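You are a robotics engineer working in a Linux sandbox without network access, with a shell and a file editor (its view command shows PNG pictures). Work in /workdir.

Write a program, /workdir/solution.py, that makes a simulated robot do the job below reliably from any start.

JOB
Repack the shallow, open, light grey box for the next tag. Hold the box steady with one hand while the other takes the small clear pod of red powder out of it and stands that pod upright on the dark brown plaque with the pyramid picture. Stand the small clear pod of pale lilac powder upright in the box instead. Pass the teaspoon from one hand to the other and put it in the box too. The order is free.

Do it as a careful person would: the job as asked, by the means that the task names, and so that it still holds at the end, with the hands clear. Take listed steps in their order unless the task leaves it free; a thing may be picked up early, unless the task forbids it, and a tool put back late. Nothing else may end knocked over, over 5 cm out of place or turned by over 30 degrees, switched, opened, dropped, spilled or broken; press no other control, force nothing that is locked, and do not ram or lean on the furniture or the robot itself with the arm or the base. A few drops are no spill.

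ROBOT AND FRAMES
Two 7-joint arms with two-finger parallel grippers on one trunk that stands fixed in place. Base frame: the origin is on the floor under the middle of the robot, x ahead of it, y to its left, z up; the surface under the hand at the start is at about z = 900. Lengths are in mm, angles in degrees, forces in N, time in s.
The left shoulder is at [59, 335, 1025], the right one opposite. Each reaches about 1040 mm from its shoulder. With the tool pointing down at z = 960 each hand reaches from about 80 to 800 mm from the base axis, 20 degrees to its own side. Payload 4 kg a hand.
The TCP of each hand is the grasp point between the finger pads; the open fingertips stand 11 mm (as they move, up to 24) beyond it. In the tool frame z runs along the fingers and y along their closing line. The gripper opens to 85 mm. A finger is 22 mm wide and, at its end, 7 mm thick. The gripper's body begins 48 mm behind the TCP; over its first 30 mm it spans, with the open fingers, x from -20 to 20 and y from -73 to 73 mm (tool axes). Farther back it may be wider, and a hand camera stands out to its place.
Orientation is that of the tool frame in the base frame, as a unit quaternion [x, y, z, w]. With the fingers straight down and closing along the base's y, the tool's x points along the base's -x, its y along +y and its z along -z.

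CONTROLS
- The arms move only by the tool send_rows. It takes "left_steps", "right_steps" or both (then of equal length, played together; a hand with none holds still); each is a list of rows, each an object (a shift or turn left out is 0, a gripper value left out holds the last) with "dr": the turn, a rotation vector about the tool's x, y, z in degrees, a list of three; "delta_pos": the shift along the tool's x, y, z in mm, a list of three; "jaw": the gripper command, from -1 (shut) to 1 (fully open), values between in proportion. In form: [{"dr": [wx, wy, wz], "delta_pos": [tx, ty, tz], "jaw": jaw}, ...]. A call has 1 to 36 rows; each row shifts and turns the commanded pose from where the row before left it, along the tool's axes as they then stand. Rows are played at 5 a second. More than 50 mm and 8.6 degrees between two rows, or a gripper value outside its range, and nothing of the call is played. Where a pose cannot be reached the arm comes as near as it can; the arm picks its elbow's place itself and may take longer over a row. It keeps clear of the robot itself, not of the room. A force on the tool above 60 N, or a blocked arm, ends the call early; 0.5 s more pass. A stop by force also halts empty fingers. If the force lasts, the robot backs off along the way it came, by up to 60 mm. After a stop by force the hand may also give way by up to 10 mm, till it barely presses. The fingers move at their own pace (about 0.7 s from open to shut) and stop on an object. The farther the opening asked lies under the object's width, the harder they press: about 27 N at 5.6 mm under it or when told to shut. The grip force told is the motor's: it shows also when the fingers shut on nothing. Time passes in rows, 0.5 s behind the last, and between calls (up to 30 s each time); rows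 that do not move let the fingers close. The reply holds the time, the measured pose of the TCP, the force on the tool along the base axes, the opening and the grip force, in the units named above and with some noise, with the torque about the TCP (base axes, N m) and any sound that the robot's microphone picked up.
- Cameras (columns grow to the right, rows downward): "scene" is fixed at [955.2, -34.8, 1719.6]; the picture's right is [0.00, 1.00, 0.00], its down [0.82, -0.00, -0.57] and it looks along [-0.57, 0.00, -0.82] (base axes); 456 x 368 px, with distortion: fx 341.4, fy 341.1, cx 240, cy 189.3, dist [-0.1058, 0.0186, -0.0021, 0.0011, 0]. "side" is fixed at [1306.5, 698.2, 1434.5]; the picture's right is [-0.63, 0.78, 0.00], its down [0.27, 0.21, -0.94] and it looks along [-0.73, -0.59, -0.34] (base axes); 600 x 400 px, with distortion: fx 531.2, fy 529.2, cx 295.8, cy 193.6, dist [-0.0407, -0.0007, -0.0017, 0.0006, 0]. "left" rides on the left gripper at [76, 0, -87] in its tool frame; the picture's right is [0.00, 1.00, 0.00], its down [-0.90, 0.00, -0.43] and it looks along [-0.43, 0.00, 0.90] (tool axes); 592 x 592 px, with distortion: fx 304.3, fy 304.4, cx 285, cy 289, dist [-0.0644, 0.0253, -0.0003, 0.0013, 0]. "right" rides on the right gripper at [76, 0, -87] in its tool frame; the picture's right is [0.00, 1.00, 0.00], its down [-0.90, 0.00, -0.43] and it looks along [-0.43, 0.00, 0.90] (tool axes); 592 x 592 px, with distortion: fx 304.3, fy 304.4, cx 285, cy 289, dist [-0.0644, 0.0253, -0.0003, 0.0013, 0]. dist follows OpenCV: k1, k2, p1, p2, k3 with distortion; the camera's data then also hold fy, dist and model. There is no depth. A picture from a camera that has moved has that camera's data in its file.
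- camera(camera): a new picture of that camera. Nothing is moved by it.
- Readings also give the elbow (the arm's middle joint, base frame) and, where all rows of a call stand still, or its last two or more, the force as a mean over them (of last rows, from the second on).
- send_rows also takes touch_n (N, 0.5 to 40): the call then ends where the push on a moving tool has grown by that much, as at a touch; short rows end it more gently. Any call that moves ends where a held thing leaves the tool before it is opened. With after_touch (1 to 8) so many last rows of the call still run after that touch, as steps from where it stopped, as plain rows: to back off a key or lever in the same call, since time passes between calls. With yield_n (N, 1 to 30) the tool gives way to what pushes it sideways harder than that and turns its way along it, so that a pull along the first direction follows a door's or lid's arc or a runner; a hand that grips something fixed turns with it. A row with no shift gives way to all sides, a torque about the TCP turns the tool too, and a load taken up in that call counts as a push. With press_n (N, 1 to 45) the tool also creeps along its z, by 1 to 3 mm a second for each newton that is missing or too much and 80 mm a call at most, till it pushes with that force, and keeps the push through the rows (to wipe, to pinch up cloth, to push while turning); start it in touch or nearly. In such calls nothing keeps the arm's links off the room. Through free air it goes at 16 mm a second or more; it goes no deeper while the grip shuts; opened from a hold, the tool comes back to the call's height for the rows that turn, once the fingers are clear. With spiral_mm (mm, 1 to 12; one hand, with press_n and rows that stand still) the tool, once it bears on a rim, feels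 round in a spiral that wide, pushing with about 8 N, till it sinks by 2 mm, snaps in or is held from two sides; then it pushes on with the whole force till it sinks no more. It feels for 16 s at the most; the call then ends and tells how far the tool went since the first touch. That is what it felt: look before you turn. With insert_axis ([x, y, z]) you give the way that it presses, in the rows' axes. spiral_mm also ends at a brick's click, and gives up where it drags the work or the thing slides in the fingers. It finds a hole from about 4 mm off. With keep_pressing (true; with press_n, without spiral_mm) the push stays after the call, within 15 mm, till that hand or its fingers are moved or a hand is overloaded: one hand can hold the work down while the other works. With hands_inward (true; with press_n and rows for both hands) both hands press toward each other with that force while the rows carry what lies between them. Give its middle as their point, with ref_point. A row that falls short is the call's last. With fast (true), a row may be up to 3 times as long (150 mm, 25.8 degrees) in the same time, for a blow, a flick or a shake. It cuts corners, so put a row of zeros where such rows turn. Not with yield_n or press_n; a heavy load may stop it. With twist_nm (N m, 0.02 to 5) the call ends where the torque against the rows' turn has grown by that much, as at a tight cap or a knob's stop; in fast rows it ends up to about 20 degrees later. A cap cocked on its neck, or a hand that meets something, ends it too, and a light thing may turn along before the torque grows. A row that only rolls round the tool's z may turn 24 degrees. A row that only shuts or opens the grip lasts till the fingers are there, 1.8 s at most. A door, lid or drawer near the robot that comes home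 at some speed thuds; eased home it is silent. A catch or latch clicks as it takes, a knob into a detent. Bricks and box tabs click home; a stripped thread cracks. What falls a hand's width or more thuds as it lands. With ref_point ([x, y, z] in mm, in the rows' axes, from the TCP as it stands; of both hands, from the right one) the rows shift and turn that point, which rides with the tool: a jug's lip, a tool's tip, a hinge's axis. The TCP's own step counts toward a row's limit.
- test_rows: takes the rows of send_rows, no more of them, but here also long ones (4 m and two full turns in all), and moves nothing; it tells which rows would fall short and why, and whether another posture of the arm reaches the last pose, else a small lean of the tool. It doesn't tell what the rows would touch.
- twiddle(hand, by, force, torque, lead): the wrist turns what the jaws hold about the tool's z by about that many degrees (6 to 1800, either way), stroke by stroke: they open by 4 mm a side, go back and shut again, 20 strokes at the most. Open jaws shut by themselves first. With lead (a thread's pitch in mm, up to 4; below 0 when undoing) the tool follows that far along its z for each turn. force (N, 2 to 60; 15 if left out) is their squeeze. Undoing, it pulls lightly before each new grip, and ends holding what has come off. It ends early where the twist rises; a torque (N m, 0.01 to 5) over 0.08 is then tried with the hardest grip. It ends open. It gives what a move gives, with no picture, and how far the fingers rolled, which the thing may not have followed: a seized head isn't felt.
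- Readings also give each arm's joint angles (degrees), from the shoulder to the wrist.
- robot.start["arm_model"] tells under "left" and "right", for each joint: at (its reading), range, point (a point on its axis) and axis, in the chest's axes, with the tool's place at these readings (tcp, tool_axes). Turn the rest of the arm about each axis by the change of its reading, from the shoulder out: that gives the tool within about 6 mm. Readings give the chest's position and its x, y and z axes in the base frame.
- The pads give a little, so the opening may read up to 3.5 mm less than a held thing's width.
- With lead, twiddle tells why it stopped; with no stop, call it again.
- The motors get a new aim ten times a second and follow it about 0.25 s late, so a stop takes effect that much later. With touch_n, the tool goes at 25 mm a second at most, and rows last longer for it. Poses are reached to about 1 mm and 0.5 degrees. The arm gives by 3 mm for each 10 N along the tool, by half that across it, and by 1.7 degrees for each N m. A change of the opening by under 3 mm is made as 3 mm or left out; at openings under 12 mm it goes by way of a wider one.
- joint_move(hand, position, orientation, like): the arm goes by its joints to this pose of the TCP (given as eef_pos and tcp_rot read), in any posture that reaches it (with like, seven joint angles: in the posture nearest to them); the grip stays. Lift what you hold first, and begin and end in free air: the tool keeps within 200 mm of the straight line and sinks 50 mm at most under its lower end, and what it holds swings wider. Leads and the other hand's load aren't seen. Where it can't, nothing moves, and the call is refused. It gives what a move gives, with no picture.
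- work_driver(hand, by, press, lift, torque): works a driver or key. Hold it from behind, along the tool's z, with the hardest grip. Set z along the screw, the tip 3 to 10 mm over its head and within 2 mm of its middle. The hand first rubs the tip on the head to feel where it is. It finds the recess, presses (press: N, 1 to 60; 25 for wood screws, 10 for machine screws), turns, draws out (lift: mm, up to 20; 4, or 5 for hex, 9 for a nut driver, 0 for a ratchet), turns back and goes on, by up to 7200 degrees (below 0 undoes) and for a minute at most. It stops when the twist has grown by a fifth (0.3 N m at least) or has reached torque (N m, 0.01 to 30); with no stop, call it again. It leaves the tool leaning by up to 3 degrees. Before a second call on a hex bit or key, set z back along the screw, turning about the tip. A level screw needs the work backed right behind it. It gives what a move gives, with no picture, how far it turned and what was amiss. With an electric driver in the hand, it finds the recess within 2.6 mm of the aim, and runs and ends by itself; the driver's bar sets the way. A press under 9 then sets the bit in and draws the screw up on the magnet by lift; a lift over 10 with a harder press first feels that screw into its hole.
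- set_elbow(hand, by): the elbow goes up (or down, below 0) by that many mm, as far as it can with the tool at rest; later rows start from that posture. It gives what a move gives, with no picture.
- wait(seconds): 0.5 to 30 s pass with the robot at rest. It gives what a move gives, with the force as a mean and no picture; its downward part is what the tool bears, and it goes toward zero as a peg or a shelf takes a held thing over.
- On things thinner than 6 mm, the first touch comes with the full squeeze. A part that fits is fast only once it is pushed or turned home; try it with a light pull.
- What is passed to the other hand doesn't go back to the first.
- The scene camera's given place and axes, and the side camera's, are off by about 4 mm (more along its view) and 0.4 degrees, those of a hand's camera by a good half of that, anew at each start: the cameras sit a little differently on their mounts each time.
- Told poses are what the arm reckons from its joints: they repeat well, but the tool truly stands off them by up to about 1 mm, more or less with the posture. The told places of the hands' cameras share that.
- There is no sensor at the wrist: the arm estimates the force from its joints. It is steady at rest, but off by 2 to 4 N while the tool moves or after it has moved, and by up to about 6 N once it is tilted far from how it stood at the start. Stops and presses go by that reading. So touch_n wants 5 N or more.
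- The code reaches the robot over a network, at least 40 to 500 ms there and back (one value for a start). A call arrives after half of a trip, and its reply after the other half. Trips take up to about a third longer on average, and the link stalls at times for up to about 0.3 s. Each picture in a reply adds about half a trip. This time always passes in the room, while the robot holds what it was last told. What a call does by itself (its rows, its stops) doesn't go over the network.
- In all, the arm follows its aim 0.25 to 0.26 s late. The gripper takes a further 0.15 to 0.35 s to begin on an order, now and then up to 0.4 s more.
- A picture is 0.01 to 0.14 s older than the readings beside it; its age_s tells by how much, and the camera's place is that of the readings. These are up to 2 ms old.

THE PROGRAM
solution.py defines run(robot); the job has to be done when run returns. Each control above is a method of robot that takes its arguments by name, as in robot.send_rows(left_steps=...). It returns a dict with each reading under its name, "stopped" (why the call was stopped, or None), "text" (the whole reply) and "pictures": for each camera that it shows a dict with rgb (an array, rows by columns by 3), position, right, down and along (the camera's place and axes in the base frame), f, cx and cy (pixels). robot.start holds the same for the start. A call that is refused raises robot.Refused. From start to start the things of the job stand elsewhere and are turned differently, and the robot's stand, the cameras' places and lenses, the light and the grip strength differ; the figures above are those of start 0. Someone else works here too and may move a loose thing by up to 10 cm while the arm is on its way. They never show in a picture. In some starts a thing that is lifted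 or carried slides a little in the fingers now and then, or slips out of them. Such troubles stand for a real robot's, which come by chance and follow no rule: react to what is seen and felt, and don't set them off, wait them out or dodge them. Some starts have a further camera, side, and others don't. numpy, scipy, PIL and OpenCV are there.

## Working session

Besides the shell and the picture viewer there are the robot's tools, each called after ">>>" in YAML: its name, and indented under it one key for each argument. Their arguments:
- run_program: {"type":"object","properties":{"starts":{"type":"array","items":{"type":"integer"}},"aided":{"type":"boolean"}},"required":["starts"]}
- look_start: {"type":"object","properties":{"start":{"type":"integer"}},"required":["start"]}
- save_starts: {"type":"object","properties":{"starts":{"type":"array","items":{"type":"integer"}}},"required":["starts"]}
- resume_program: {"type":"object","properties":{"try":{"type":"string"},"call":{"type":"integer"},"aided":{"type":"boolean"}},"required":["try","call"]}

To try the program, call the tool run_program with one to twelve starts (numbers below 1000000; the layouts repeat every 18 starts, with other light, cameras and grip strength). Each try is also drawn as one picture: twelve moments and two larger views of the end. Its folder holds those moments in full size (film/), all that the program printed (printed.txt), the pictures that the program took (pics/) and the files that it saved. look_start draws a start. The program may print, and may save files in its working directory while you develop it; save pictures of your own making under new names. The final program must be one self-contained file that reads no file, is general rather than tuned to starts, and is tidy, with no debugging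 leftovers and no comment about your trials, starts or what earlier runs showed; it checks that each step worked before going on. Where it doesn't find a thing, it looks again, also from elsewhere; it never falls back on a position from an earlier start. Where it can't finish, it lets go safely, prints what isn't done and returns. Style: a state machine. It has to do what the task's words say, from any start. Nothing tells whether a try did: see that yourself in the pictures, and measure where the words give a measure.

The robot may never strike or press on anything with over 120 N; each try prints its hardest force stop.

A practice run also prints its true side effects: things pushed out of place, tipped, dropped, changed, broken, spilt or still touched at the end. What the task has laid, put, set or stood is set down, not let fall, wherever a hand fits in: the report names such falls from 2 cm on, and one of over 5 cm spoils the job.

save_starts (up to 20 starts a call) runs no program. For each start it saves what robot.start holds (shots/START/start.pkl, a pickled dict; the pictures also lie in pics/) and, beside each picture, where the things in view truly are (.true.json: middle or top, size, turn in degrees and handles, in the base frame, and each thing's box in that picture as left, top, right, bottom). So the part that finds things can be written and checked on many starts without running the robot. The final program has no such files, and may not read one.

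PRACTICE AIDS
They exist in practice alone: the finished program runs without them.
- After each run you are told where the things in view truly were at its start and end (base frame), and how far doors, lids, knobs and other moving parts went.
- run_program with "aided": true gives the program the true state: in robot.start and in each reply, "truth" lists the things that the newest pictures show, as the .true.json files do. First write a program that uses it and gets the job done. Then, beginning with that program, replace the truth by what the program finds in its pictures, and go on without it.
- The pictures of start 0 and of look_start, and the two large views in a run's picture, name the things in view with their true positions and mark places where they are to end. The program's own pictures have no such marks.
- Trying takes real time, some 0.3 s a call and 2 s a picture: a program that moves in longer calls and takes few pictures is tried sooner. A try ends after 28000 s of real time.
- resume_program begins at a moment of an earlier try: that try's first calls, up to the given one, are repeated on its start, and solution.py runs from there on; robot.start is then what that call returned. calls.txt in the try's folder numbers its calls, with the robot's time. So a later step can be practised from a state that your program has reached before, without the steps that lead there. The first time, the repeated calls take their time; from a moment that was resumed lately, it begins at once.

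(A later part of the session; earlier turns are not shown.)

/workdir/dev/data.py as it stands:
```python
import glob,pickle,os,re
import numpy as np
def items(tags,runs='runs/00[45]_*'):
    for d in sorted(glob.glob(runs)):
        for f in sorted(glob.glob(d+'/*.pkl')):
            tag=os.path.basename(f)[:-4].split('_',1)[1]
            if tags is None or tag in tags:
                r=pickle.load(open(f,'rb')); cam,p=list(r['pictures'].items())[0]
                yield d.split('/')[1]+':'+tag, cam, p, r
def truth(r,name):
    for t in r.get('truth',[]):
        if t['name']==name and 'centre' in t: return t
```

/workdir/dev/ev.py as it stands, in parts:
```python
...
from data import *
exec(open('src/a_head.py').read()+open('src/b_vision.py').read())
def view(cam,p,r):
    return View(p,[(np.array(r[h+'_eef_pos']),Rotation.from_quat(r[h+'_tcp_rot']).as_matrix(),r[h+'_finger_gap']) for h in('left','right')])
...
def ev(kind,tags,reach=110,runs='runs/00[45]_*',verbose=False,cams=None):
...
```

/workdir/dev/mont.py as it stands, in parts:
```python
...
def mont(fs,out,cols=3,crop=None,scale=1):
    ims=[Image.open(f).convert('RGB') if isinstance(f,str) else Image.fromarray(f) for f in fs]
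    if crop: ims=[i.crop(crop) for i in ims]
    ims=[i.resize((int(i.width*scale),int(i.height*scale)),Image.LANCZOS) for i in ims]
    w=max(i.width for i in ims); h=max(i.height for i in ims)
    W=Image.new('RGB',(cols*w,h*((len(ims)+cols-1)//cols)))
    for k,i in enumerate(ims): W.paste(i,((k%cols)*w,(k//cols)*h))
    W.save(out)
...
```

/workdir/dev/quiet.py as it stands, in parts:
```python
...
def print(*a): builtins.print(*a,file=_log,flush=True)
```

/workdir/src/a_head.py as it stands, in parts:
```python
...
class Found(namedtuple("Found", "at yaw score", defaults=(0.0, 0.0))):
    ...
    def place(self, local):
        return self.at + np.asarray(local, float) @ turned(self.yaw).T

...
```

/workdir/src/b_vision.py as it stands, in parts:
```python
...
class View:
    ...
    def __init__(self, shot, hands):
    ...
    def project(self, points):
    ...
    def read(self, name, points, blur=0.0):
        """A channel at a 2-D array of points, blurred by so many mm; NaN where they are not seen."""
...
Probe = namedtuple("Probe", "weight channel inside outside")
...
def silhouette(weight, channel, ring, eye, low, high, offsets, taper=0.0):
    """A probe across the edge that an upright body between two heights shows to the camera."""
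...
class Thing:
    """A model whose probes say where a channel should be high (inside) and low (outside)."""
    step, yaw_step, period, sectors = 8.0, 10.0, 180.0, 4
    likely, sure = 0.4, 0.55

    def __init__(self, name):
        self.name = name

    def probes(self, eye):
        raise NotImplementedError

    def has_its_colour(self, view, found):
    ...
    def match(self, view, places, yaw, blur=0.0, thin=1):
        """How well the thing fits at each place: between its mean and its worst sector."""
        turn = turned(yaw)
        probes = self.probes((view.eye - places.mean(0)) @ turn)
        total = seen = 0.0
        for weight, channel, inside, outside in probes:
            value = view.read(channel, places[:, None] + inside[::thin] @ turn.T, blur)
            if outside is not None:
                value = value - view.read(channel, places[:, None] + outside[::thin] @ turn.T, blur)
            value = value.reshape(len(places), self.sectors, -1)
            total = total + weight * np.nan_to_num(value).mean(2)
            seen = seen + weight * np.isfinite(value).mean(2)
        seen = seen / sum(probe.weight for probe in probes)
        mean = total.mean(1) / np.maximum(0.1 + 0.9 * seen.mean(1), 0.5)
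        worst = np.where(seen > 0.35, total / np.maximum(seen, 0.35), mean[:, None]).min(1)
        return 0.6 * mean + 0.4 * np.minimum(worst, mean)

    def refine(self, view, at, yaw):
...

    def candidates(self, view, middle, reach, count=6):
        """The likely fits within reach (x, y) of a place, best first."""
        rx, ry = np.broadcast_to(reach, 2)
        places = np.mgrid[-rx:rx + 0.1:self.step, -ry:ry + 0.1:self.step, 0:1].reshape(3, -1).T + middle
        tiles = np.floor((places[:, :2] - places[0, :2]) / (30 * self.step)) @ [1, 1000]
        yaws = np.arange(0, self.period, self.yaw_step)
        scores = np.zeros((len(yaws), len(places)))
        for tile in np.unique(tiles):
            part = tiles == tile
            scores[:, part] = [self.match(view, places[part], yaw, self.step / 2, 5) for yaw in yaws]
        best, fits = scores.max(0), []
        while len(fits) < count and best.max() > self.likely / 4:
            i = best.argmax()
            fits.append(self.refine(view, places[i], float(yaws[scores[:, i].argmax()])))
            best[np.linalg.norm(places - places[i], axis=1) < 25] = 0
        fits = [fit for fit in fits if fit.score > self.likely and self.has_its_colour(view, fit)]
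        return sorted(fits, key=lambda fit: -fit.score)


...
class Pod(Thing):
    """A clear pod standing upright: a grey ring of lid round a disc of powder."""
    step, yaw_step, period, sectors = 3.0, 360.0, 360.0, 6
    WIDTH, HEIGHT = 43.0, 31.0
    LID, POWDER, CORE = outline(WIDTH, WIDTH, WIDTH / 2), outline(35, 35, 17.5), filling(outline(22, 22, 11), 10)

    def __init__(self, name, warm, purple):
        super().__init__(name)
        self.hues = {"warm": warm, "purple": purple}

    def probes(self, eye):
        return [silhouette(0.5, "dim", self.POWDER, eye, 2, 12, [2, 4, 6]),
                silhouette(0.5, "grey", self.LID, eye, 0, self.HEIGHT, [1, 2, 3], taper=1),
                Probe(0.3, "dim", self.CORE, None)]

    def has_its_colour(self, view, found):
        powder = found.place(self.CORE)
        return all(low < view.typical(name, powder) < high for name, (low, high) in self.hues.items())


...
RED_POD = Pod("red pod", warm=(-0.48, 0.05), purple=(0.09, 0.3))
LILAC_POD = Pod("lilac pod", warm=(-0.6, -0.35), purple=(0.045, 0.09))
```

>>> run_program:
  starts: [36,40,43,45,51]
  aided: true

```text
start 36: the program ran to its end; ended at 30 s after 14 calls; force stops 0; side effects: none; picture: runs/006_start36/film.png
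truly, at the start (base frame, mm): powder tray middle [400.0, -110.0, 911.0], turned -90.0 degrees; red powder jar middle [400.0, -80.0, 918.0], turned -90.0 degrees; rust plaque middle [446.0, 126.0, 907.0], turned -11.0 degrees; lilac powder jar middle [765.0, 42.0, 914.0], turned 160.0 degrees; powder tray top [400.0, -110.0, 904.0], turned -90.0 degrees; teaspoon middle [528.0, -95.0, 907.0], turned 85.0 degrees; red powder lid middle [400.0, -80.0, 929.0], turned -90.0 degrees; gear stencil middle [588.0, 118.0, 901.0], its own corners [[567.0, 245.0, 902.0], [547.0, -4.0, 900.0], [609.0, -9.0, 901.0], [629.0, 240.0, 902.0]], 100% lying open; long board middle [625.0, -180.0, 903.0], turned -90.0 degrees; wave stencil middle [619.0, 4.0, 900.0], its own corners [[601.0, 60.0, 901.0], [597.0, -50.0, 900.0], [637.0, -51.0, 900.0], [641.0, 59.0, 901.0]], 100% lying open; word stencil middle [684.0, 146.0, 901.0], its own corners [[592.0, 229.0, 901.0], [599.0, 57.0, 900.0], [776.0, 64.0, 900.0], [770.0, 236.0, 901.0]], 100% lying open; heat tool switch middle [600.0, -425.0, 961.0], slid to 0.0 (shut 0.0, open 12.0); heat tool middle [565.0, -425.0, 928.0], turned -90.0 degrees; remedy word stamp middle [720.0, -168.0, 912.0], turned -103.0 degrees; blue art tile middle [688.0, 7.0, 902.0], turned -105.0 degrees; lilac powder lid middle [765.0, 42.0, 925.0], turned 160.0 degrees
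truly, at the end (base frame, mm): powder tray middle [400.0, -110.0, 911.0], turned -90.0 degrees; red powder jar middle [400.0, -80.0, 918.0], turned -90.0 degrees; rust plaque middle [446.0, 126.0, 907.0], turned -11.0 degrees; lilac powder jar middle [765.0, 42.0, 914.0], turned 160.0 degrees; powder tray top [400.0, -110.0, 904.0], turned -90.0 degrees; teaspoon middle [528.0, -95.0, 907.0], turned 85.0 degrees; tan powder lid middle [907.0, 74.0, 956.0], turned 10.0 degrees; tan powder jar middle [907.0, 74.0, 945.0], turned 10.0 degrees; black powder lid middle [939.0, 19.0, 925.0], turned -150.0 degrees; brown powder lid middle [906.0, 75.0, 925.0], turned -40.0 degrees; black powder jar middle [939.0, 19.0, 914.0], turned -150.0 degrees; green powder lid middle [861.0, 6.0, 925.0], turned -100.0 degrees; brown powder jar middle [906.0, 75.0, 914.0], turned -40.0 degrees; green powder jar middle [861.0, 6.0, 914.0], turned -100.0 degrees; lilac powder lid middle [765.0, 42.0, 925.0], turned 160.0 degrees; black ink pad lid middle [936.0, -150.0, 902.0], turned to 180.0 degrees (shut 0.0, open 180.0)
truly, parts that move: heat tool switch slides from 0 (shut) to 12 (open) mm: 0 at the start, 0 to 0 on the way, 0 at the end; black ink pad lid turns from 0 (shut) to 180 (open) degrees: 180 at the start, 180 to 180 on the way, 180 at the end

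start 40: the program ran to its end; ended at 26 s after 14 calls; force stops 0; side effects: none; picture: runs/006_start40/film.png
truly, at the start (base frame, mm): powder tray middle [400.0, -160.0, 911.0], turned -90.0 degrees; red powder jar middle [400.0, -130.0, 918.0], turned -90.0 degrees; rust plaque middle [405.0, 159.0, 907.0], turned 36.0 degrees; lilac powder jar middle [765.0, -8.0, 914.0], turned 160.0 degrees; powder tray top [400.0, -160.0, 904.0], turned -90.0 degrees; teaspoon middle [355.0, -388.0, 907.0], turned -31.0 degrees; red powder lid middle [400.0, -130.0, 929.0], turned -90.0 degrees; long board middle [625.0, -230.0, 903.0], turned -90.0 degrees; wave stencil middle [619.0, -46.0, 900.0], its own corners [[601.0, 10.0, 901.0], [597.0, -100.0, 900.0], [637.0, -101.0, 900.0], [641.0, 9.0, 901.0]], 100% lying open; gear stencil middle [588.0, 68.0, 901.0], its own corners [[567.0, 195.0, 902.0], [547.0, -54.0, 900.0], [609.0, -59.0, 901.0], [629.0, 190.0, 902.0]], 100% lying open; heat tool switch middle [600.0, -475.0, 961.0], slid to 0.0 (shut 0.0, open 12.0); heat tool middle [565.0, -475.0, 928.0], turned -90.0 degrees; remedy word stamp middle [720.0, -218.0, 912.0], turned -103.0 degrees; blue art tile middle [688.0, -43.0, 902.0], turned -105.0 degrees; curious word stamp middle [770.0, -200.0, 912.0], turned -81.0 degrees; word stencil middle [684.0, 96.0, 901.0], its own corners [[592.0, 179.0, 901.0], [598.0, 7.0, 900.0], [776.0, 14.0, 900.0], [770.0, 186.0, 901.0]], 100% lying open
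truly, at the end (base frame, mm): powder tray middle [400.0, -160.0, 911.0], turned -90.0 degrees; red powder jar middle [400.0, -130.0, 918.0], turned -90.0 degrees; rust plaque middle [405.0, 159.0, 907.0], turned 36.0 degrees; lilac powder jar middle [765.0, -8.0, 914.0], turned 160.0 degrees; powder tray top [400.0, -160.0, 904.0], turned -90.0 degrees; teaspoon middle [355.0, -388.0, 907.0], turned -31.0 degrees; tan powder lid middle [907.0, 24.0, 956.0], turned 10.0 degrees; tan powder jar middle [907.0, 24.0, 945.0], turned 10.0 degrees; black powder lid middle [939.0, -31.0, 925.0], turned -150.0 degrees; brown powder lid middle [906.0, 25.0, 925.0], turned -40.0 degrees; black powder jar middle [939.0, -31.0, 914.0], turned -150.0 degrees; green powder lid middle [861.0, -44.0, 925.0], turned -100.0 degrees; brown powder jar middle [906.0, 25.0, 914.0], turned -40.0 degrees; green powder jar middle [861.0, -44.0, 914.0], turned -100.0 degrees; lilac powder lid middle [765.0, -8.0, 925.0], turned 160.0 degrees; black ink pad lid middle [936.0, -200.0, 902.0], turned to 180.0 degrees (shut 0.0, open 180.0)
truly, parts that move: heat tool switch slides from 0 (shut) to 12 (open) mm: 0 at the start, 0 to 0 on the way, 0 at the end; black ink pad lid turns from 0 (shut) to 180 (open) degrees: 180 at the start, 180 to 180 on the way, 180 at the end

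start 43: the program ran to its end; ended at 26 s after 14 calls; force stops 0; side effects: none; picture: runs/006_start43/film.png
truly, at the start (base frame, mm): powder tray middle [400.0, -160.0, 911.0], turned -90.0 degrees; red powder jar middle [400.0, -130.0, 918.0], turned -90.0 degrees; rust plaque middle [417.0, 182.0, 907.0], turned 86.0 degrees; lilac powder jar middle [765.0, -8.0, 914.0], turned 160.0 degrees; powder tray top [400.0, -160.0, 904.0], turned -90.0 degrees; teaspoon middle [349.0, -337.0, 907.0], turned 53.0 degrees; red powder lid middle [400.0, -130.0, 929.0], turned -90.0 degrees; long board middle [625.0, -230.0, 903.0], turned -90.0 degrees; wave stencil middle [619.0, -46.0, 900.0], its own corners [[601.0, 10.0, 901.0], [597.0, -100.0, 900.0], [637.0, -101.0, 900.0], [641.0, 9.0, 901.0]], 100% lying open; gear stencil middle [588.0, 68.0, 901.0], its own corners [[567.0, 195.0, 902.0], [547.0, -54.0, 900.0], [609.0, -59.0, 901.0], [629.0, 190.0, 902.0]], 100% lying open; heat tool switch middle [600.0, -475.0, 961.0], slid to 0.0 (shut 0.0, open 12.0); heat tool middle [565.0, -475.0, 928.0], turned -90.0 degrees; remedy word stamp middle [720.0, -218.0, 912.0], turned -103.0 degrees; blue art tile middle [688.0, -43.0, 902.0], turned -105.0 degrees; word stencil middle [684.0, 96.0, 901.0], its own corners [[592.0, 179.0, 901.0], [599.0, 7.0, 900.0], [776.0, 14.0, 900.0], [770.0, 186.0, 901.0]], 100% lying open; curious word stamp middle [770.0, -200.0, 912.0], turned -81.0 degrees
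truly, at the end (base frame, mm): powder tray middle [400.0, -160.0, 911.0], turned -90.0 degrees; red powder jar middle [400.0, -130.0, 918.0], turned -90.0 degrees; rust plaque middle [417.0, 182.0, 907.0], turned 86.0 degrees; lilac powder jar middle [765.0, -8.0, 914.0], turned 160.0 degrees; powder tray top [400.0, -160.0, 904.0], turned -90.0 degrees; teaspoon middle [349.0, -337.0, 907.0], turned 53.0 degrees; tan powder lid middle [907.0, 24.0, 956.0], turned 10.0 degrees; tan powder jar middle [907.0, 24.0, 945.0], turned 10.0 degrees; black powder lid middle [939.0, -31.0, 925.0], turned -150.0 degrees; brown powder lid middle [906.0, 25.0, 925.0], turned -40.0 degrees; black powder jar middle [939.0, -31.0, 914.0], turned -150.0 degrees; green powder lid middle [861.0, -44.0, 925.0], turned -100.0 degrees; brown powder jar middle [906.0, 25.0, 914.0], turned -40.0 degrees; green powder jar middle [861.0, -44.0, 914.0], turned -100.0 degrees; lilac powder lid middle [765.0, -8.0, 925.0], turned 160.0 degrees; black ink pad lid middle [936.0, -200.0, 902.0], turned to 180.0 degrees (shut 0.0, open 180.0)
truly, parts that move: heat tool switch slides from 0 (shut) to 12 (open) mm: 0 at the start, 0 to 0 on the way, 0 at the end; black ink pad lid turns from 0 (shut) to 180 (open) degrees: 180 at the start, 180 to 180 on the way, 180 at the end

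start 45: the program ran to its end; ended at 33 s after 14 calls; force stops 0; side effects: none; picture: runs/006_start45/film.png
truly, at the start (base frame, mm): powder tray middle [450.0, -110.0, 911.0], turned -90.0 degrees; red powder jar middle [450.0, -80.0, 918.0], turned -90.0 degrees; rust plaque middle [525.0, 94.0, 907.0], turned -91.0 degrees; lilac powder jar middle [815.0, 42.0, 914.0], turned 160.0 degrees; powder tray top [450.0, -110.0, 904.0], turned -90.0 degrees; teaspoon middle [367.0, -370.0, 907.0], turned 143.0 degrees; red powder lid middle [450.0, -80.0, 929.0], turned -90.0 degrees; long board middle [675.0, -180.0, 903.0], turned -90.0 degrees; heat tool switch middle [650.0, -425.0, 961.0], slid to 0.0 (shut 0.0, open 12.0); heat tool middle [615.0, -425.0, 928.0], turned -90.0 degrees; gear stencil middle [638.0, 118.0, 901.0], its own corners [[617.0, 245.0, 902.0], [597.0, -4.0, 900.0], [659.0, -9.0, 901.0], [679.0, 240.0, 902.0]], 100% lying open; wave stencil middle [669.0, 4.0, 900.0], its own corners [[651.0, 60.0, 901.0], [647.0, -50.0, 900.0], [687.0, -51.0, 900.0], [691.0, 59.0, 901.0]], 100% lying open; remedy word stamp middle [770.0, -168.0, 912.0], turned -103.0 degrees
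truly, at the end (base frame, mm): powder tray middle [450.0, -110.0, 911.0], turned -90.0 degrees; red powder jar middle [450.0, -80.0, 918.0], turned -90.0 degrees; rust plaque middle [525.0, 94.0, 907.0], turned -91.0 degrees; lilac powder jar middle [815.0, 42.0, 914.0], turned 160.0 degrees; powder tray top [450.0, -110.0, 904.0], turned -90.0 degrees; teaspoon middle [367.0, -370.0, 907.0], turned 143.0 degrees; tan powder lid middle [957.0, 74.0, 956.0], turned 10.0 degrees; tan powder jar middle [957.0, 74.0, 945.0], turned 10.0 degrees; black powder lid middle [989.0, 19.0, 925.0], turned -150.0 degrees; brown powder lid middle [956.0, 75.0, 925.0], turned -40.0 degrees; green powder lid middle [911.0, 6.0, 925.0], turned -100.0 degrees; black powder jar middle [989.0, 19.0, 914.0], turned -150.0 degrees; brown powder jar middle [956.0, 75.0, 914.0], turned -40.0 degrees; green powder jar middle [911.0, 6.0, 914.0], turned -100.0 degrees; lilac powder lid middle [815.0, 42.0, 925.0], turned 160.0 degrees; black ink pad lid middle [986.0, -150.0, 902.0], turned to 180.0 degrees (shut 0.0, open 180.0)
truly, parts that move: heat tool switch slides from 0 (shut) to 12 (open) mm: 0 at the start, 0 to 0 on the way, 0 at the end; black ink pad lid turns from 0 (shut) to 180 (open) degrees: 180 at the start, 180 to 180 on the way, 180 at the end

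start 51: the program ran to its end; ended at 30 s after 14 calls; force stops 0; side effects: none; picture: runs/006_start51/film.png
truly, at the start (base frame, mm): powder tray middle [500.0, -60.0, 911.0], turned -90.0 degrees; red powder jar middle [500.0, -30.0, 918.0], turned -90.0 degrees; rust plaque middle [517.0, 248.0, 907.0], turned -172.0 degrees; lilac powder jar middle [865.0, 92.0, 914.0], turned 160.0 degrees; powder tray top [500.0, -60.0, 904.0], turned -90.0 degrees; teaspoon middle [431.0, -286.0, 907.0], turned -150.0 degrees; red powder lid middle [500.0, -30.0, 929.0], turned -90.0 degrees; long board middle [725.0, -130.0, 903.0], turned -90.0 degrees
truly, at the end (base frame, mm): powder tray middle [500.0, -60.0, 911.0], turned -90.0 degrees; red powder jar middle [500.0, -30.0, 918.0], turned -90.0 degrees; rust plaque middle [517.0, 248.0, 907.0], turned -172.0 degrees; lilac powder jar middle [865.0, 92.0, 914.0], turned 160.0 degrees; powder tray top [500.0, -60.0, 904.0], turned -90.0 degrees; teaspoon middle [431.0, -286.0, 907.0], turned -150.0 degrees; tan powder lid middle [1008.0, 124.0, 956.0], turned 10.0 degrees; green powder lid middle [961.0, 56.0, 925.0], turned -100.0 degrees; tan powder jar middle [1007.0, 124.0, 945.0], turned 10.0 degrees; brown powder lid middle [1006.0, 125.0, 925.0], turned -40.0 degrees; green powder jar middle [961.0, 56.0, 914.0], turned -100.0 degrees; black powder lid middle [1039.0, 69.0, 925.0], turned -150.0 degrees; brown powder jar middle [1006.0, 125.0, 914.0], turned -40.0 degrees; black powder jar middle [1039.0, 69.0, 914.0], turned -150.0 degrees; lilac powder lid middle [865.0, 92.0, 925.0], turned 160.0 degrees; blue art tile middle [788.0, 57.0, 902.0], turned -105.0 degrees
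truly, parts that move: heat tool switch slides from 0 (shut) to 12 (open) mm: 0 at the start, 0 to 0 on the way, 0 at the end
```

```bash
cd /workdir && cat > dev/podv2.py <<'E'
import sys; sys.path[:0]=['dev']
from ev import *; from mont import mont
OFF={'lilac':(365,152),'green':(461,116),'stack':(506,185),'dark':(539,129)}
L=[]
for nm,d in OFF.items():
  for tag in ('top'+nm,'far'):
    for n,c,p,r in items([tag],'runs/006_*'):
        if c!='left': continue
        v=view(c,p,r); t=truth(r,'powder tray'); at=np.array(t['centre'][:2]+[900.])+[*d,0]
        f=LILAC_POD.refine(v,at,0.); pw=f.place(Pod.CORE)[None]
        W,P,Li=[v.read(k,pw)[0] for k in ('warm','purple','light')]; lo=Li<np.nanpercentile(Li,50)
        print(nm,n[9:],round(f.score,2),(f.at-at).round()[:2],'all',[round(float(np.nanmedian(a)),3) for a in (W,P,Li)],'darker',[round(float(np.nanmean(a[lo])),3) for a in (W,P,Li)])
        if tag!='far':
            u,w=v.project(at[None]+[0,0,15]); u,w=int(u[0]),int(w[0]); h=70
            L.append(p['rgb'][max(w-h,0):w+h,u-h:u+h])
mont(L,'pics/podv2.png',5,scale=1.6)
E
python3 dev/podv2.py
```

```text
lilac 36:toplilac 1.08 [2. 1.] all [-0.443, 0.065, -0.659] darker [-0.442, 0.066, -0.739]
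lilac 40:toplilac 1.08 [-2.  2.] all [-0.459, 0.072, -0.691] darker [-0.455, 0.073, -0.771]
lilac 43:toplilac 1.06 [ 1. -2.] all [-0.42, 0.062, -0.625] darker [-0.42, 0.064, -0.726]
lilac 45:toplilac 1.06 [ 1. -1.] all [-0.404, 0.061, -0.657] darker [-0.401, 0.063, -0.746]
lilac 51:toplilac 0.99 [-0.  0.] all [-0.425, 0.061, -0.58] darker [-0.422, 0.064, -0.671]
lilac 36:far 0.79 [ 2. -2.] all [-0.453, 0.064, -0.668] darker [-0.451, 0.066, -0.76]
lilac 40:far 0.56 [-2. -5.] all [-0.462, 0.069, -0.541] darker [-0.458, 0.072, -0.668]
lilac 43:far 0.5 [ 2. -7.] all [-0.449, 0.065, -0.549] darker [-0.436, 0.071, -0.685]
lilac 45:far 0.63 [ 2. -4.] all [-0.411, 0.058, -0.583] darker [-0.411, 0.058, -0.676]
lilac 51:far 0.66 [ 5. -1.] all [-0.422, 0.055, -0.603] darker [-0.427, 0.058, -0.721]
green 36:topgreen 1.15 [2. 1.] all [-0.408, -0.089, -0.949] darker [-0.413, -0.089, -1.025]
green 40:topgreen 1.18 [-2.  2.] all [-0.417, -0.075, -0.931] darker [-0.422, -0.074, -1.01]
green 43:topgreen 1.16 [ 2. -2.] all [-0.376, -0.089, -0.915] darker [-0.382, -0.092, -0.997]
green 45:topgreen 1.11 [ 1. -1.] all [-0.363, -0.084, -0.888] darker [-0.368, -0.088, -0.972]
green 51:topgreen 1.12 [0. 0.] all [-0.427, -0.086, -0.787] darker [-0.426, -0.088, -0.876]
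green 36:far 0.46 [1. 1.] all [-0.435, -0.049, -0.77] darker [-0.413, -0.063, -0.892]
green 40:far 0.44 [0. 1.] all [-0.457, -0.029, -0.648] darker [-0.426, -0.055, -0.795]
green 43:far 0.47 [0. 1.] all [-0.435, -0.017, -0.553] darker [-0.416, -0.046, -0.702]
green 45:far 0.43 [-2. -1.] all [-0.39, -0.057, -0.636] darker [-0.374, -0.069, -0.729]
green 51:far 0.4 [-4.  1.] all [-0.424, -0.003, -0.527] darker [-0.402, -0.025, -0.665]
stack 36:topstack 0.47 [3. 2.] all [-0.327, 0.058, -0.789] darker [-0.323, 0.061, -0.882]
stack 40:topstack 0.53 [-3.  0.] all [-0.364, 0.061, -0.802] darker [-0.347, 0.062, -0.891]
stack 43:topstack 0.48 [ 2. -3.] all [-0.317, 0.06, -0.786] darker [-0.307, 0.063, -0.874]
stack 45:topstack 0.52 [ 1. -1.] all [-0.302, 0.056, -0.657] darker [-0.296, 0.059, -0.738]
stack 51:topstack 0.4 [1. 0.] all [-0.369, 0.06, -0.474] darker [-0.352, 0.064, -0.577]
stack 36:far 0.27 [2. 3.] all [-0.343, 0.05, -0.366] darker [-0.328, 0.051, -0.434]
stack 40:far 0.28 [2. 2.] all [-0.338, 0.053, -0.342] darker [-0.299, 0.05, -0.465]
stack 43:far 0.29 [ 3. -3.] all [-0.303, 0.049, -0.375] darker [-0.285, 0.049, -0.473]
stack 45:far 0.33 [-6. -0.] all [-0.318, 0.042, -0.33] darker [-0.269, 0.04, -0.429]
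stack 51:far 0.4 [-4.  2.] all [-0.319, 0.041, -0.507] darker [-0.254, 0.041, -0.591]
dark 36:topdark 1.01 [1. 0.] all [-0.484, 0.053, -0.984] darker [-0.48, 0.055, -1.053]
dark 40:topdark 1.05 [-3.  2.] all [-0.491, 0.061, -0.994] darker [-0.488, 0.065, -1.077]
dark 43:topdark 0.97 [ 1. -3.] all [-0.467, 0.054, -0.994] darker [-0.457, 0.059, -1.075]
dark 45:topdark 0.95 [ 1. -1.] all [-0.467, 0.051, -0.847] darker [-0.456, 0.051, -0.926]
dark 51:topdark 0.59 [-2.  1.] all [-0.494, 0.062, -0.617] darker [-0.488, 0.062, -0.742]
dark 36:far 0.5 [-1.  2.] all [-0.479, 0.048, -0.635] darker [-0.467, 0.049, -0.801]
dark 40:far 0.48 [-1. -1.] all [-0.472, 0.055, -0.732] darker [-0.448, 0.056, -0.816]
dark 43:far 0.44 [-0. -4.] all [-0.449, 0.05, -0.667] darker [-0.42, 0.048, -0.765]
dark 45:far 0.44 [-2. -1.] all [-0.425, 0.041, -0.459] darker [-0.403, 0.039, -0.645]
dark 51:far 0.48 [-3.  0.] all [-0.433, 0.043, -0.54] darker [-0.399, 0.045, -0.66]
```

View /workdir/pics/podv2.png

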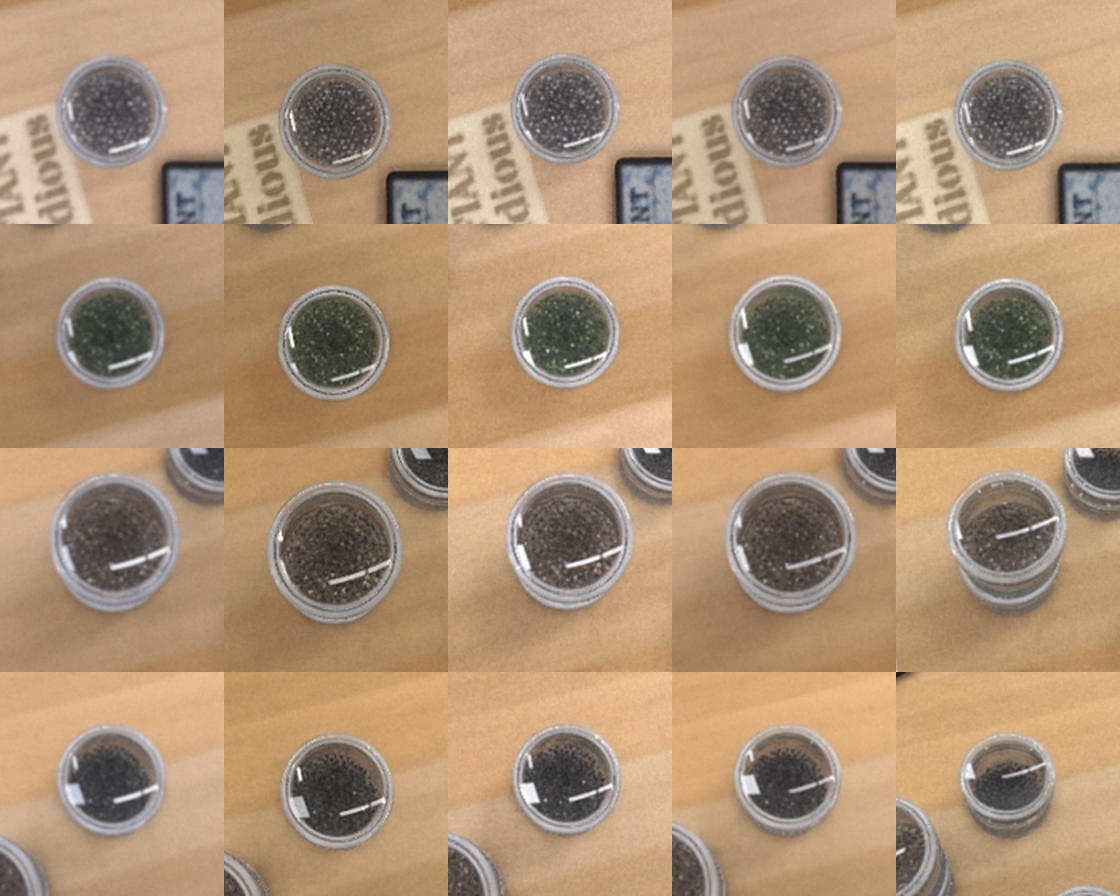

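```bash
cd /workdir && python3 - <<'E'
s=open('src/b_vision.py').read()
s=s.replace('''    def __init__(self, name, warm, purple):
        super().__init__(name)
        self.hues = {"warm": warm, "purple": purple}

    def probes(self, eye):
        return [silhouette(0.5, "dim", self.POWDER, eye, 2, 12, [2, 4, 6]),
                silhouette(0.5, "grey", self.LID, eye, 0, self.HEIGHT, [1, 2, 3], taper=1),
                Probe(0.3, "dim", self.CORE, None)]
''','''    def __init__(self, name, **colour):
        super().__init__(name)
        self.colour = colour

    def probes(self, eye):
        slant = np.clip(math.hypot(eye[0], eye[1]) / eye[2] - 0.2, 0, 0.25)
        return [silhouette(0.5 - slant, "dim", self.POWDER, eye, 2, 12, [2, 4, 6]),
                silhouette(0.5 + slant, "grey", self.LID, eye, 0, self.HEIGHT, [1.5, 3, 5], taper=2),
                Probe(0.3, "dim", self.CORE, None)]
''')
s=s.replace("in self.hues.items())","in self.colour.items())")
s=s.replace('LILAC_POD = Pod("lilac pod", warm=(-0.6, -0.35), purple=(0.045, 0.09))','LILAC_POD = Pod("lilac pod", warm=(-0.6, -0.36), purple=(0.046, 0.09), light=(-0.83, -0.1))')
s=s.replace("def candidates(self, view, middle, reach, count=6):","def candidates(self, view, middle, reach):").replace("len(fits) < count and","len(fits) < self.tries and")
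s=s.replace("step, yaw_step, period, sectors = 8.0, 10.0, 180.0, 4\n","step, yaw_step, period, sectors, tries = 8.0, 10.0, 180.0, 4, 6\n").replace("step, yaw_step, period, sectors = 3.0, 360.0, 360.0, 6\n","step, yaw_step, period, sectors, tries = 3.0, 360.0, 360.0, 6, 30\n")
s=s.replace("np.maximum(0.1 + 0.9 * seen.mean(1), 0.5)","np.maximum(0.25 + 0.75 * seen.mean(1), 0.55)")
open('src/b_vision.py','w').write(s)
E
python3 dev/ev.py p; python3 - <<'E'
import sys; sys.path[:0]=['/workdir/dev']
import os; os.chdir('/workdir')
from ev import *
ev('lilac',['far'],300,runs='runs/006_*',verbose=True,cams=['left'])
ev('lilac',['lilfar'],300,verbose=True)
ev('lilac',['survey'],300,verbose=True,cams=['scene'])
E
```

```text
red    survey  ['right'] n=14 mean [4.9 5.8 0. ] sd [1.7 2.  0. ] max [8.3 9.5 0. ] score 0.31..0.54 rival 0.00  0.1s 
red    survey  ['scene'] n=11 mean [0.1 2.  0. ] sd [6.6 5.2 0. ] max [11.6  9.3  0. ] score 0.20..0.29 rival 0.00  0.1s MISS [('18', 0.26), ('19', 0.24), ('30', 0)]
red    tray     n=14 mean [ 0.7 -0.2  0. ] sd [1.4 1.6 0. ] max [3.2 3.1 0. ] score 0.68..0.71 rival 0.00  0.1s 
red    red      n=14 mean [ 0.6 -0.2  0. ] sd [1.8 1.9 0. ] max [3.2 3.8 0. ] score 0.66..0.71 rival 0.00  0.1s 
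red    redat    n=14 mean [0.3 0.6 0. ] sd [1.7 1.8 0. ] max [3.5 3.1 0. ] score 0.57..0.63 rival 0.26  0.1s 
red    redup    n=14 mean [0.3 1.2 0. ] sd [2.1 2.4 0. ] max [4.4 4.4 0. ] score 0.57..0.64 rival 0.36  0.1s 
red    redover  n=14 mean [ 0.5 -0.   0. ] sd [1.9 1.5 0. ] max [3.7 3.3 0. ] score 0.77..0.89 rival 0.30  0.1s 
red    reddone  n=14 mean [ 0.6 -0.7  0. ] sd [1.9 1.6 0. ] max [3.5 4.4 0. ] score 0.96..1.04 rival 0.00  0.1s 
lilac  survey  ['scene'] n=13 mean [-3.8 -3.2  0. ] sd [4.3 3.5 0. ] max [10.9  9.   0. ] score 0.29..0.65 rival 0.54  0.3s MISS [('28', 0.44)]
lilac  lilfar   n=14 mean [ 1.4 -0.6  0. ] sd [3.3 1.8 0. ] max [5.8 3.4 0. ] score 0.47..0.66 rival 0.49  0.3s 
lilac  lil      n=14 mean [0.4 0.1 0. ] sd [1.8 1.7 0. ] max [2.9 3.2 0. ] score 0.98..1.10 rival 0.51  0.2s 
lilac  lilat    n=14 mean [0.1 0.3 0. ] sd [1.9 1.6 0. ] max [3.1 3.1 0. ] score 0.97..1.08 rival 0.52  0.2s 
lilac  lilup    n=6 mean [0.9 0.6 0. ] sd [2.2 2.1 0. ] max [3.8 3.5 0. ] score 0.90..0.96 rival 0.53  0.5s MISS [('19', 0.52), ('20', 0.52), ('21', 0.42), ('22', 0.51), ('23', 0.46), ('27', 0.45), ('29', 0.45), ('32', 0.53)]
lilac  lilover  n=14 mean [1.6 0.  0. ] sd [2.  2.1 0. ] max [4.3 5.  0. ] score 0.70..0.77 rival 0.33  0.2s 
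lilac  lildone  n=14 mean [ 0.6 -0.1  0. ] sd [1.8 1.8 0. ] max [3.1 3.9 0. ] score 0.65..0.72 rival 0.22  0.2s 
lilac  end      n=14 mean [ 1.4 -0.2  0. ] sd [2.4 2.2 0. ] max [6.6 4.4 0. ] score 0.54..0.60 rival 0.36  0.2s 
   006_start36:far [ 2.26 -0.9   0.    0.83  0.54] [174. -23.   0.]
   006_start40:far [-1.92 -1.8   0.    0.67  0.58] [173. -23.   0.]
   006_start43:far [ 1.84 -4.86  0.    0.62  0.53] [174. -26.   0.]
   006_start45:far [ 2.2  -3.68  0.    0.7   0.42] [ 165. -150.    0.]
   006_start51:far [2.44 0.24 0.   0.7  0.42] [ 144. -294.    0.]
lilac  far     ['left'] n=5 mean [ 1.4 -2.2  0. ] sd [1.7 1.8 0. ] max [2.4 4.9 0. ] score 0.62..0.83 rival 0.58  0.3s 
   004_start18:lilfar [ 3.7  -0.08  0.    0.66  0.49] [174. -21.   0.]
   004_start19:lilfar [0.72 0.02 0.   0.51 0.47] [ 153. -196.    0.]
   004_start20:lilfar [ 3.38 -0.65  0.    0.49  0.36] [ 161. -299.    0.]
   004_start21:lilfar [-2.38  3.28  0.    0.52  0.44] [ 135. -301.    0.]
   004_start22:lilfar [-0.2  -3.36  0.    0.51  0.47] [ 157. -195.    0.]
   004_start23:lilfar [ 4.88 -1.44  0.    0.54  0.  ] 
   005_start25:lilfar [ 1.62 -0.9   0.    0.55  0.46] [ 158. -192.    0.]
   005_start26:lilfar [ 5.8  -2.4   0.    0.48  0.38] [ 100. -173.    0.]
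   005_start27:lilfar [ 4.84 -1.5   0.    0.47  0.47] [ 153. -196.    0.]
   005_start28:lilfar [2.48 0.92 0.   0.65 0.46] [172. -20.   0.]
   005_start29:lilfar [-3.56  2.46  0.    0.5   0.46] [ 148. -194.    0.]
   005_start30:lilfar [-5.6  -0.9   0.    0.47  0.43] [  90. -201.    0.]
   005_start31:lilfar [ 4.3  -0.9   0.    0.59  0.45] [177. -22.   0.]
   005_start32:lilfar [-0.2  -2.94  0.    0.51  0.44] [ 132. -303.    0.]
lilac  lilfar   n=14 mean [ 1.4 -0.6  0. ] sd [3.3 1.8 0. ] max [5.8 3.4 0. ] score 0.47..0.66 rival 0.49  0.3s 
   004_start18:survey [-5.88 -4.82  0.    0.58  0.4 ] [ 155. -301.    0.]
   004_start19:survey [-10.92  -5.51   0.     0.55   0.32] [ 154. -304.    0.]
   004_start20:survey [-3.94  3.06  0.    0.38  0.  ] 
   004_start21:survey [-3.56 -4.72  0.    0.46  0.41] [ 182. -164.    0.]
   004_start22:survey [-4.02 -2.18  0.    0.42  0.5 ] [ 173. -304.    0.]
   004_start23:survey [ 2.8  -3.9   0.    0.53  0.46] [ 188. -213.    0.]
   005_start25:survey [-3.52 -9.    0.    0.43  0.43] [ 185. -170.    0.]
   005_start26:survey [-7.02  4.5   0.    0.44  0.54] [166. -22.   0.]
   005_start27:survey [ 4.66 -4.44  0.    0.51  0.46] [179. -23.   0.]
   005_start29:survey [-2.6  -5.4   0.    0.29  0.41] [  80. -205.    0.]
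   005_start30:survey [ 0.16 -0.9   0.    0.57  0.  ] 
   005_start31:survey [-5.24 -2.62  0.    0.65  0.  ] 
   005_start32:survey [-10.16  -5.4    0.     0.33   0.47] [167. -26.   0.]
lilac  survey  ['scene'] n=13 mean [-3.8 -3.2  0. ] sd [4.3 3.5 0. ] max [10.9  9.   0. ] score 0.29..0.65 rival 0.54  0.3s MISS [('28', 0.44)]
```

```bash
cd /workdir && cat > dev/maskv.py <<'E'
import sys; sys.path[:0]=['dev']
from ev import *; from mont import mont
L=[]
for n,c,p,r in items(['spat','spover','sppass','passed','redat','hold','lilover','spin'],'runs/004_start18'):
    v=view(c,p,r); im=p['rgb'].copy()
    e=cv2.morphologyEx(v.hidden.astype(np.uint8),cv2.MORPH_GRADIENT,np.ones((3,3)))>0; im[e]=(255,0,0)
    L.append(im)
mont(L,'pics/maskv.png',4,scale=0.8)
E
python3 dev/maskv.py
```

```text
(no output)
```

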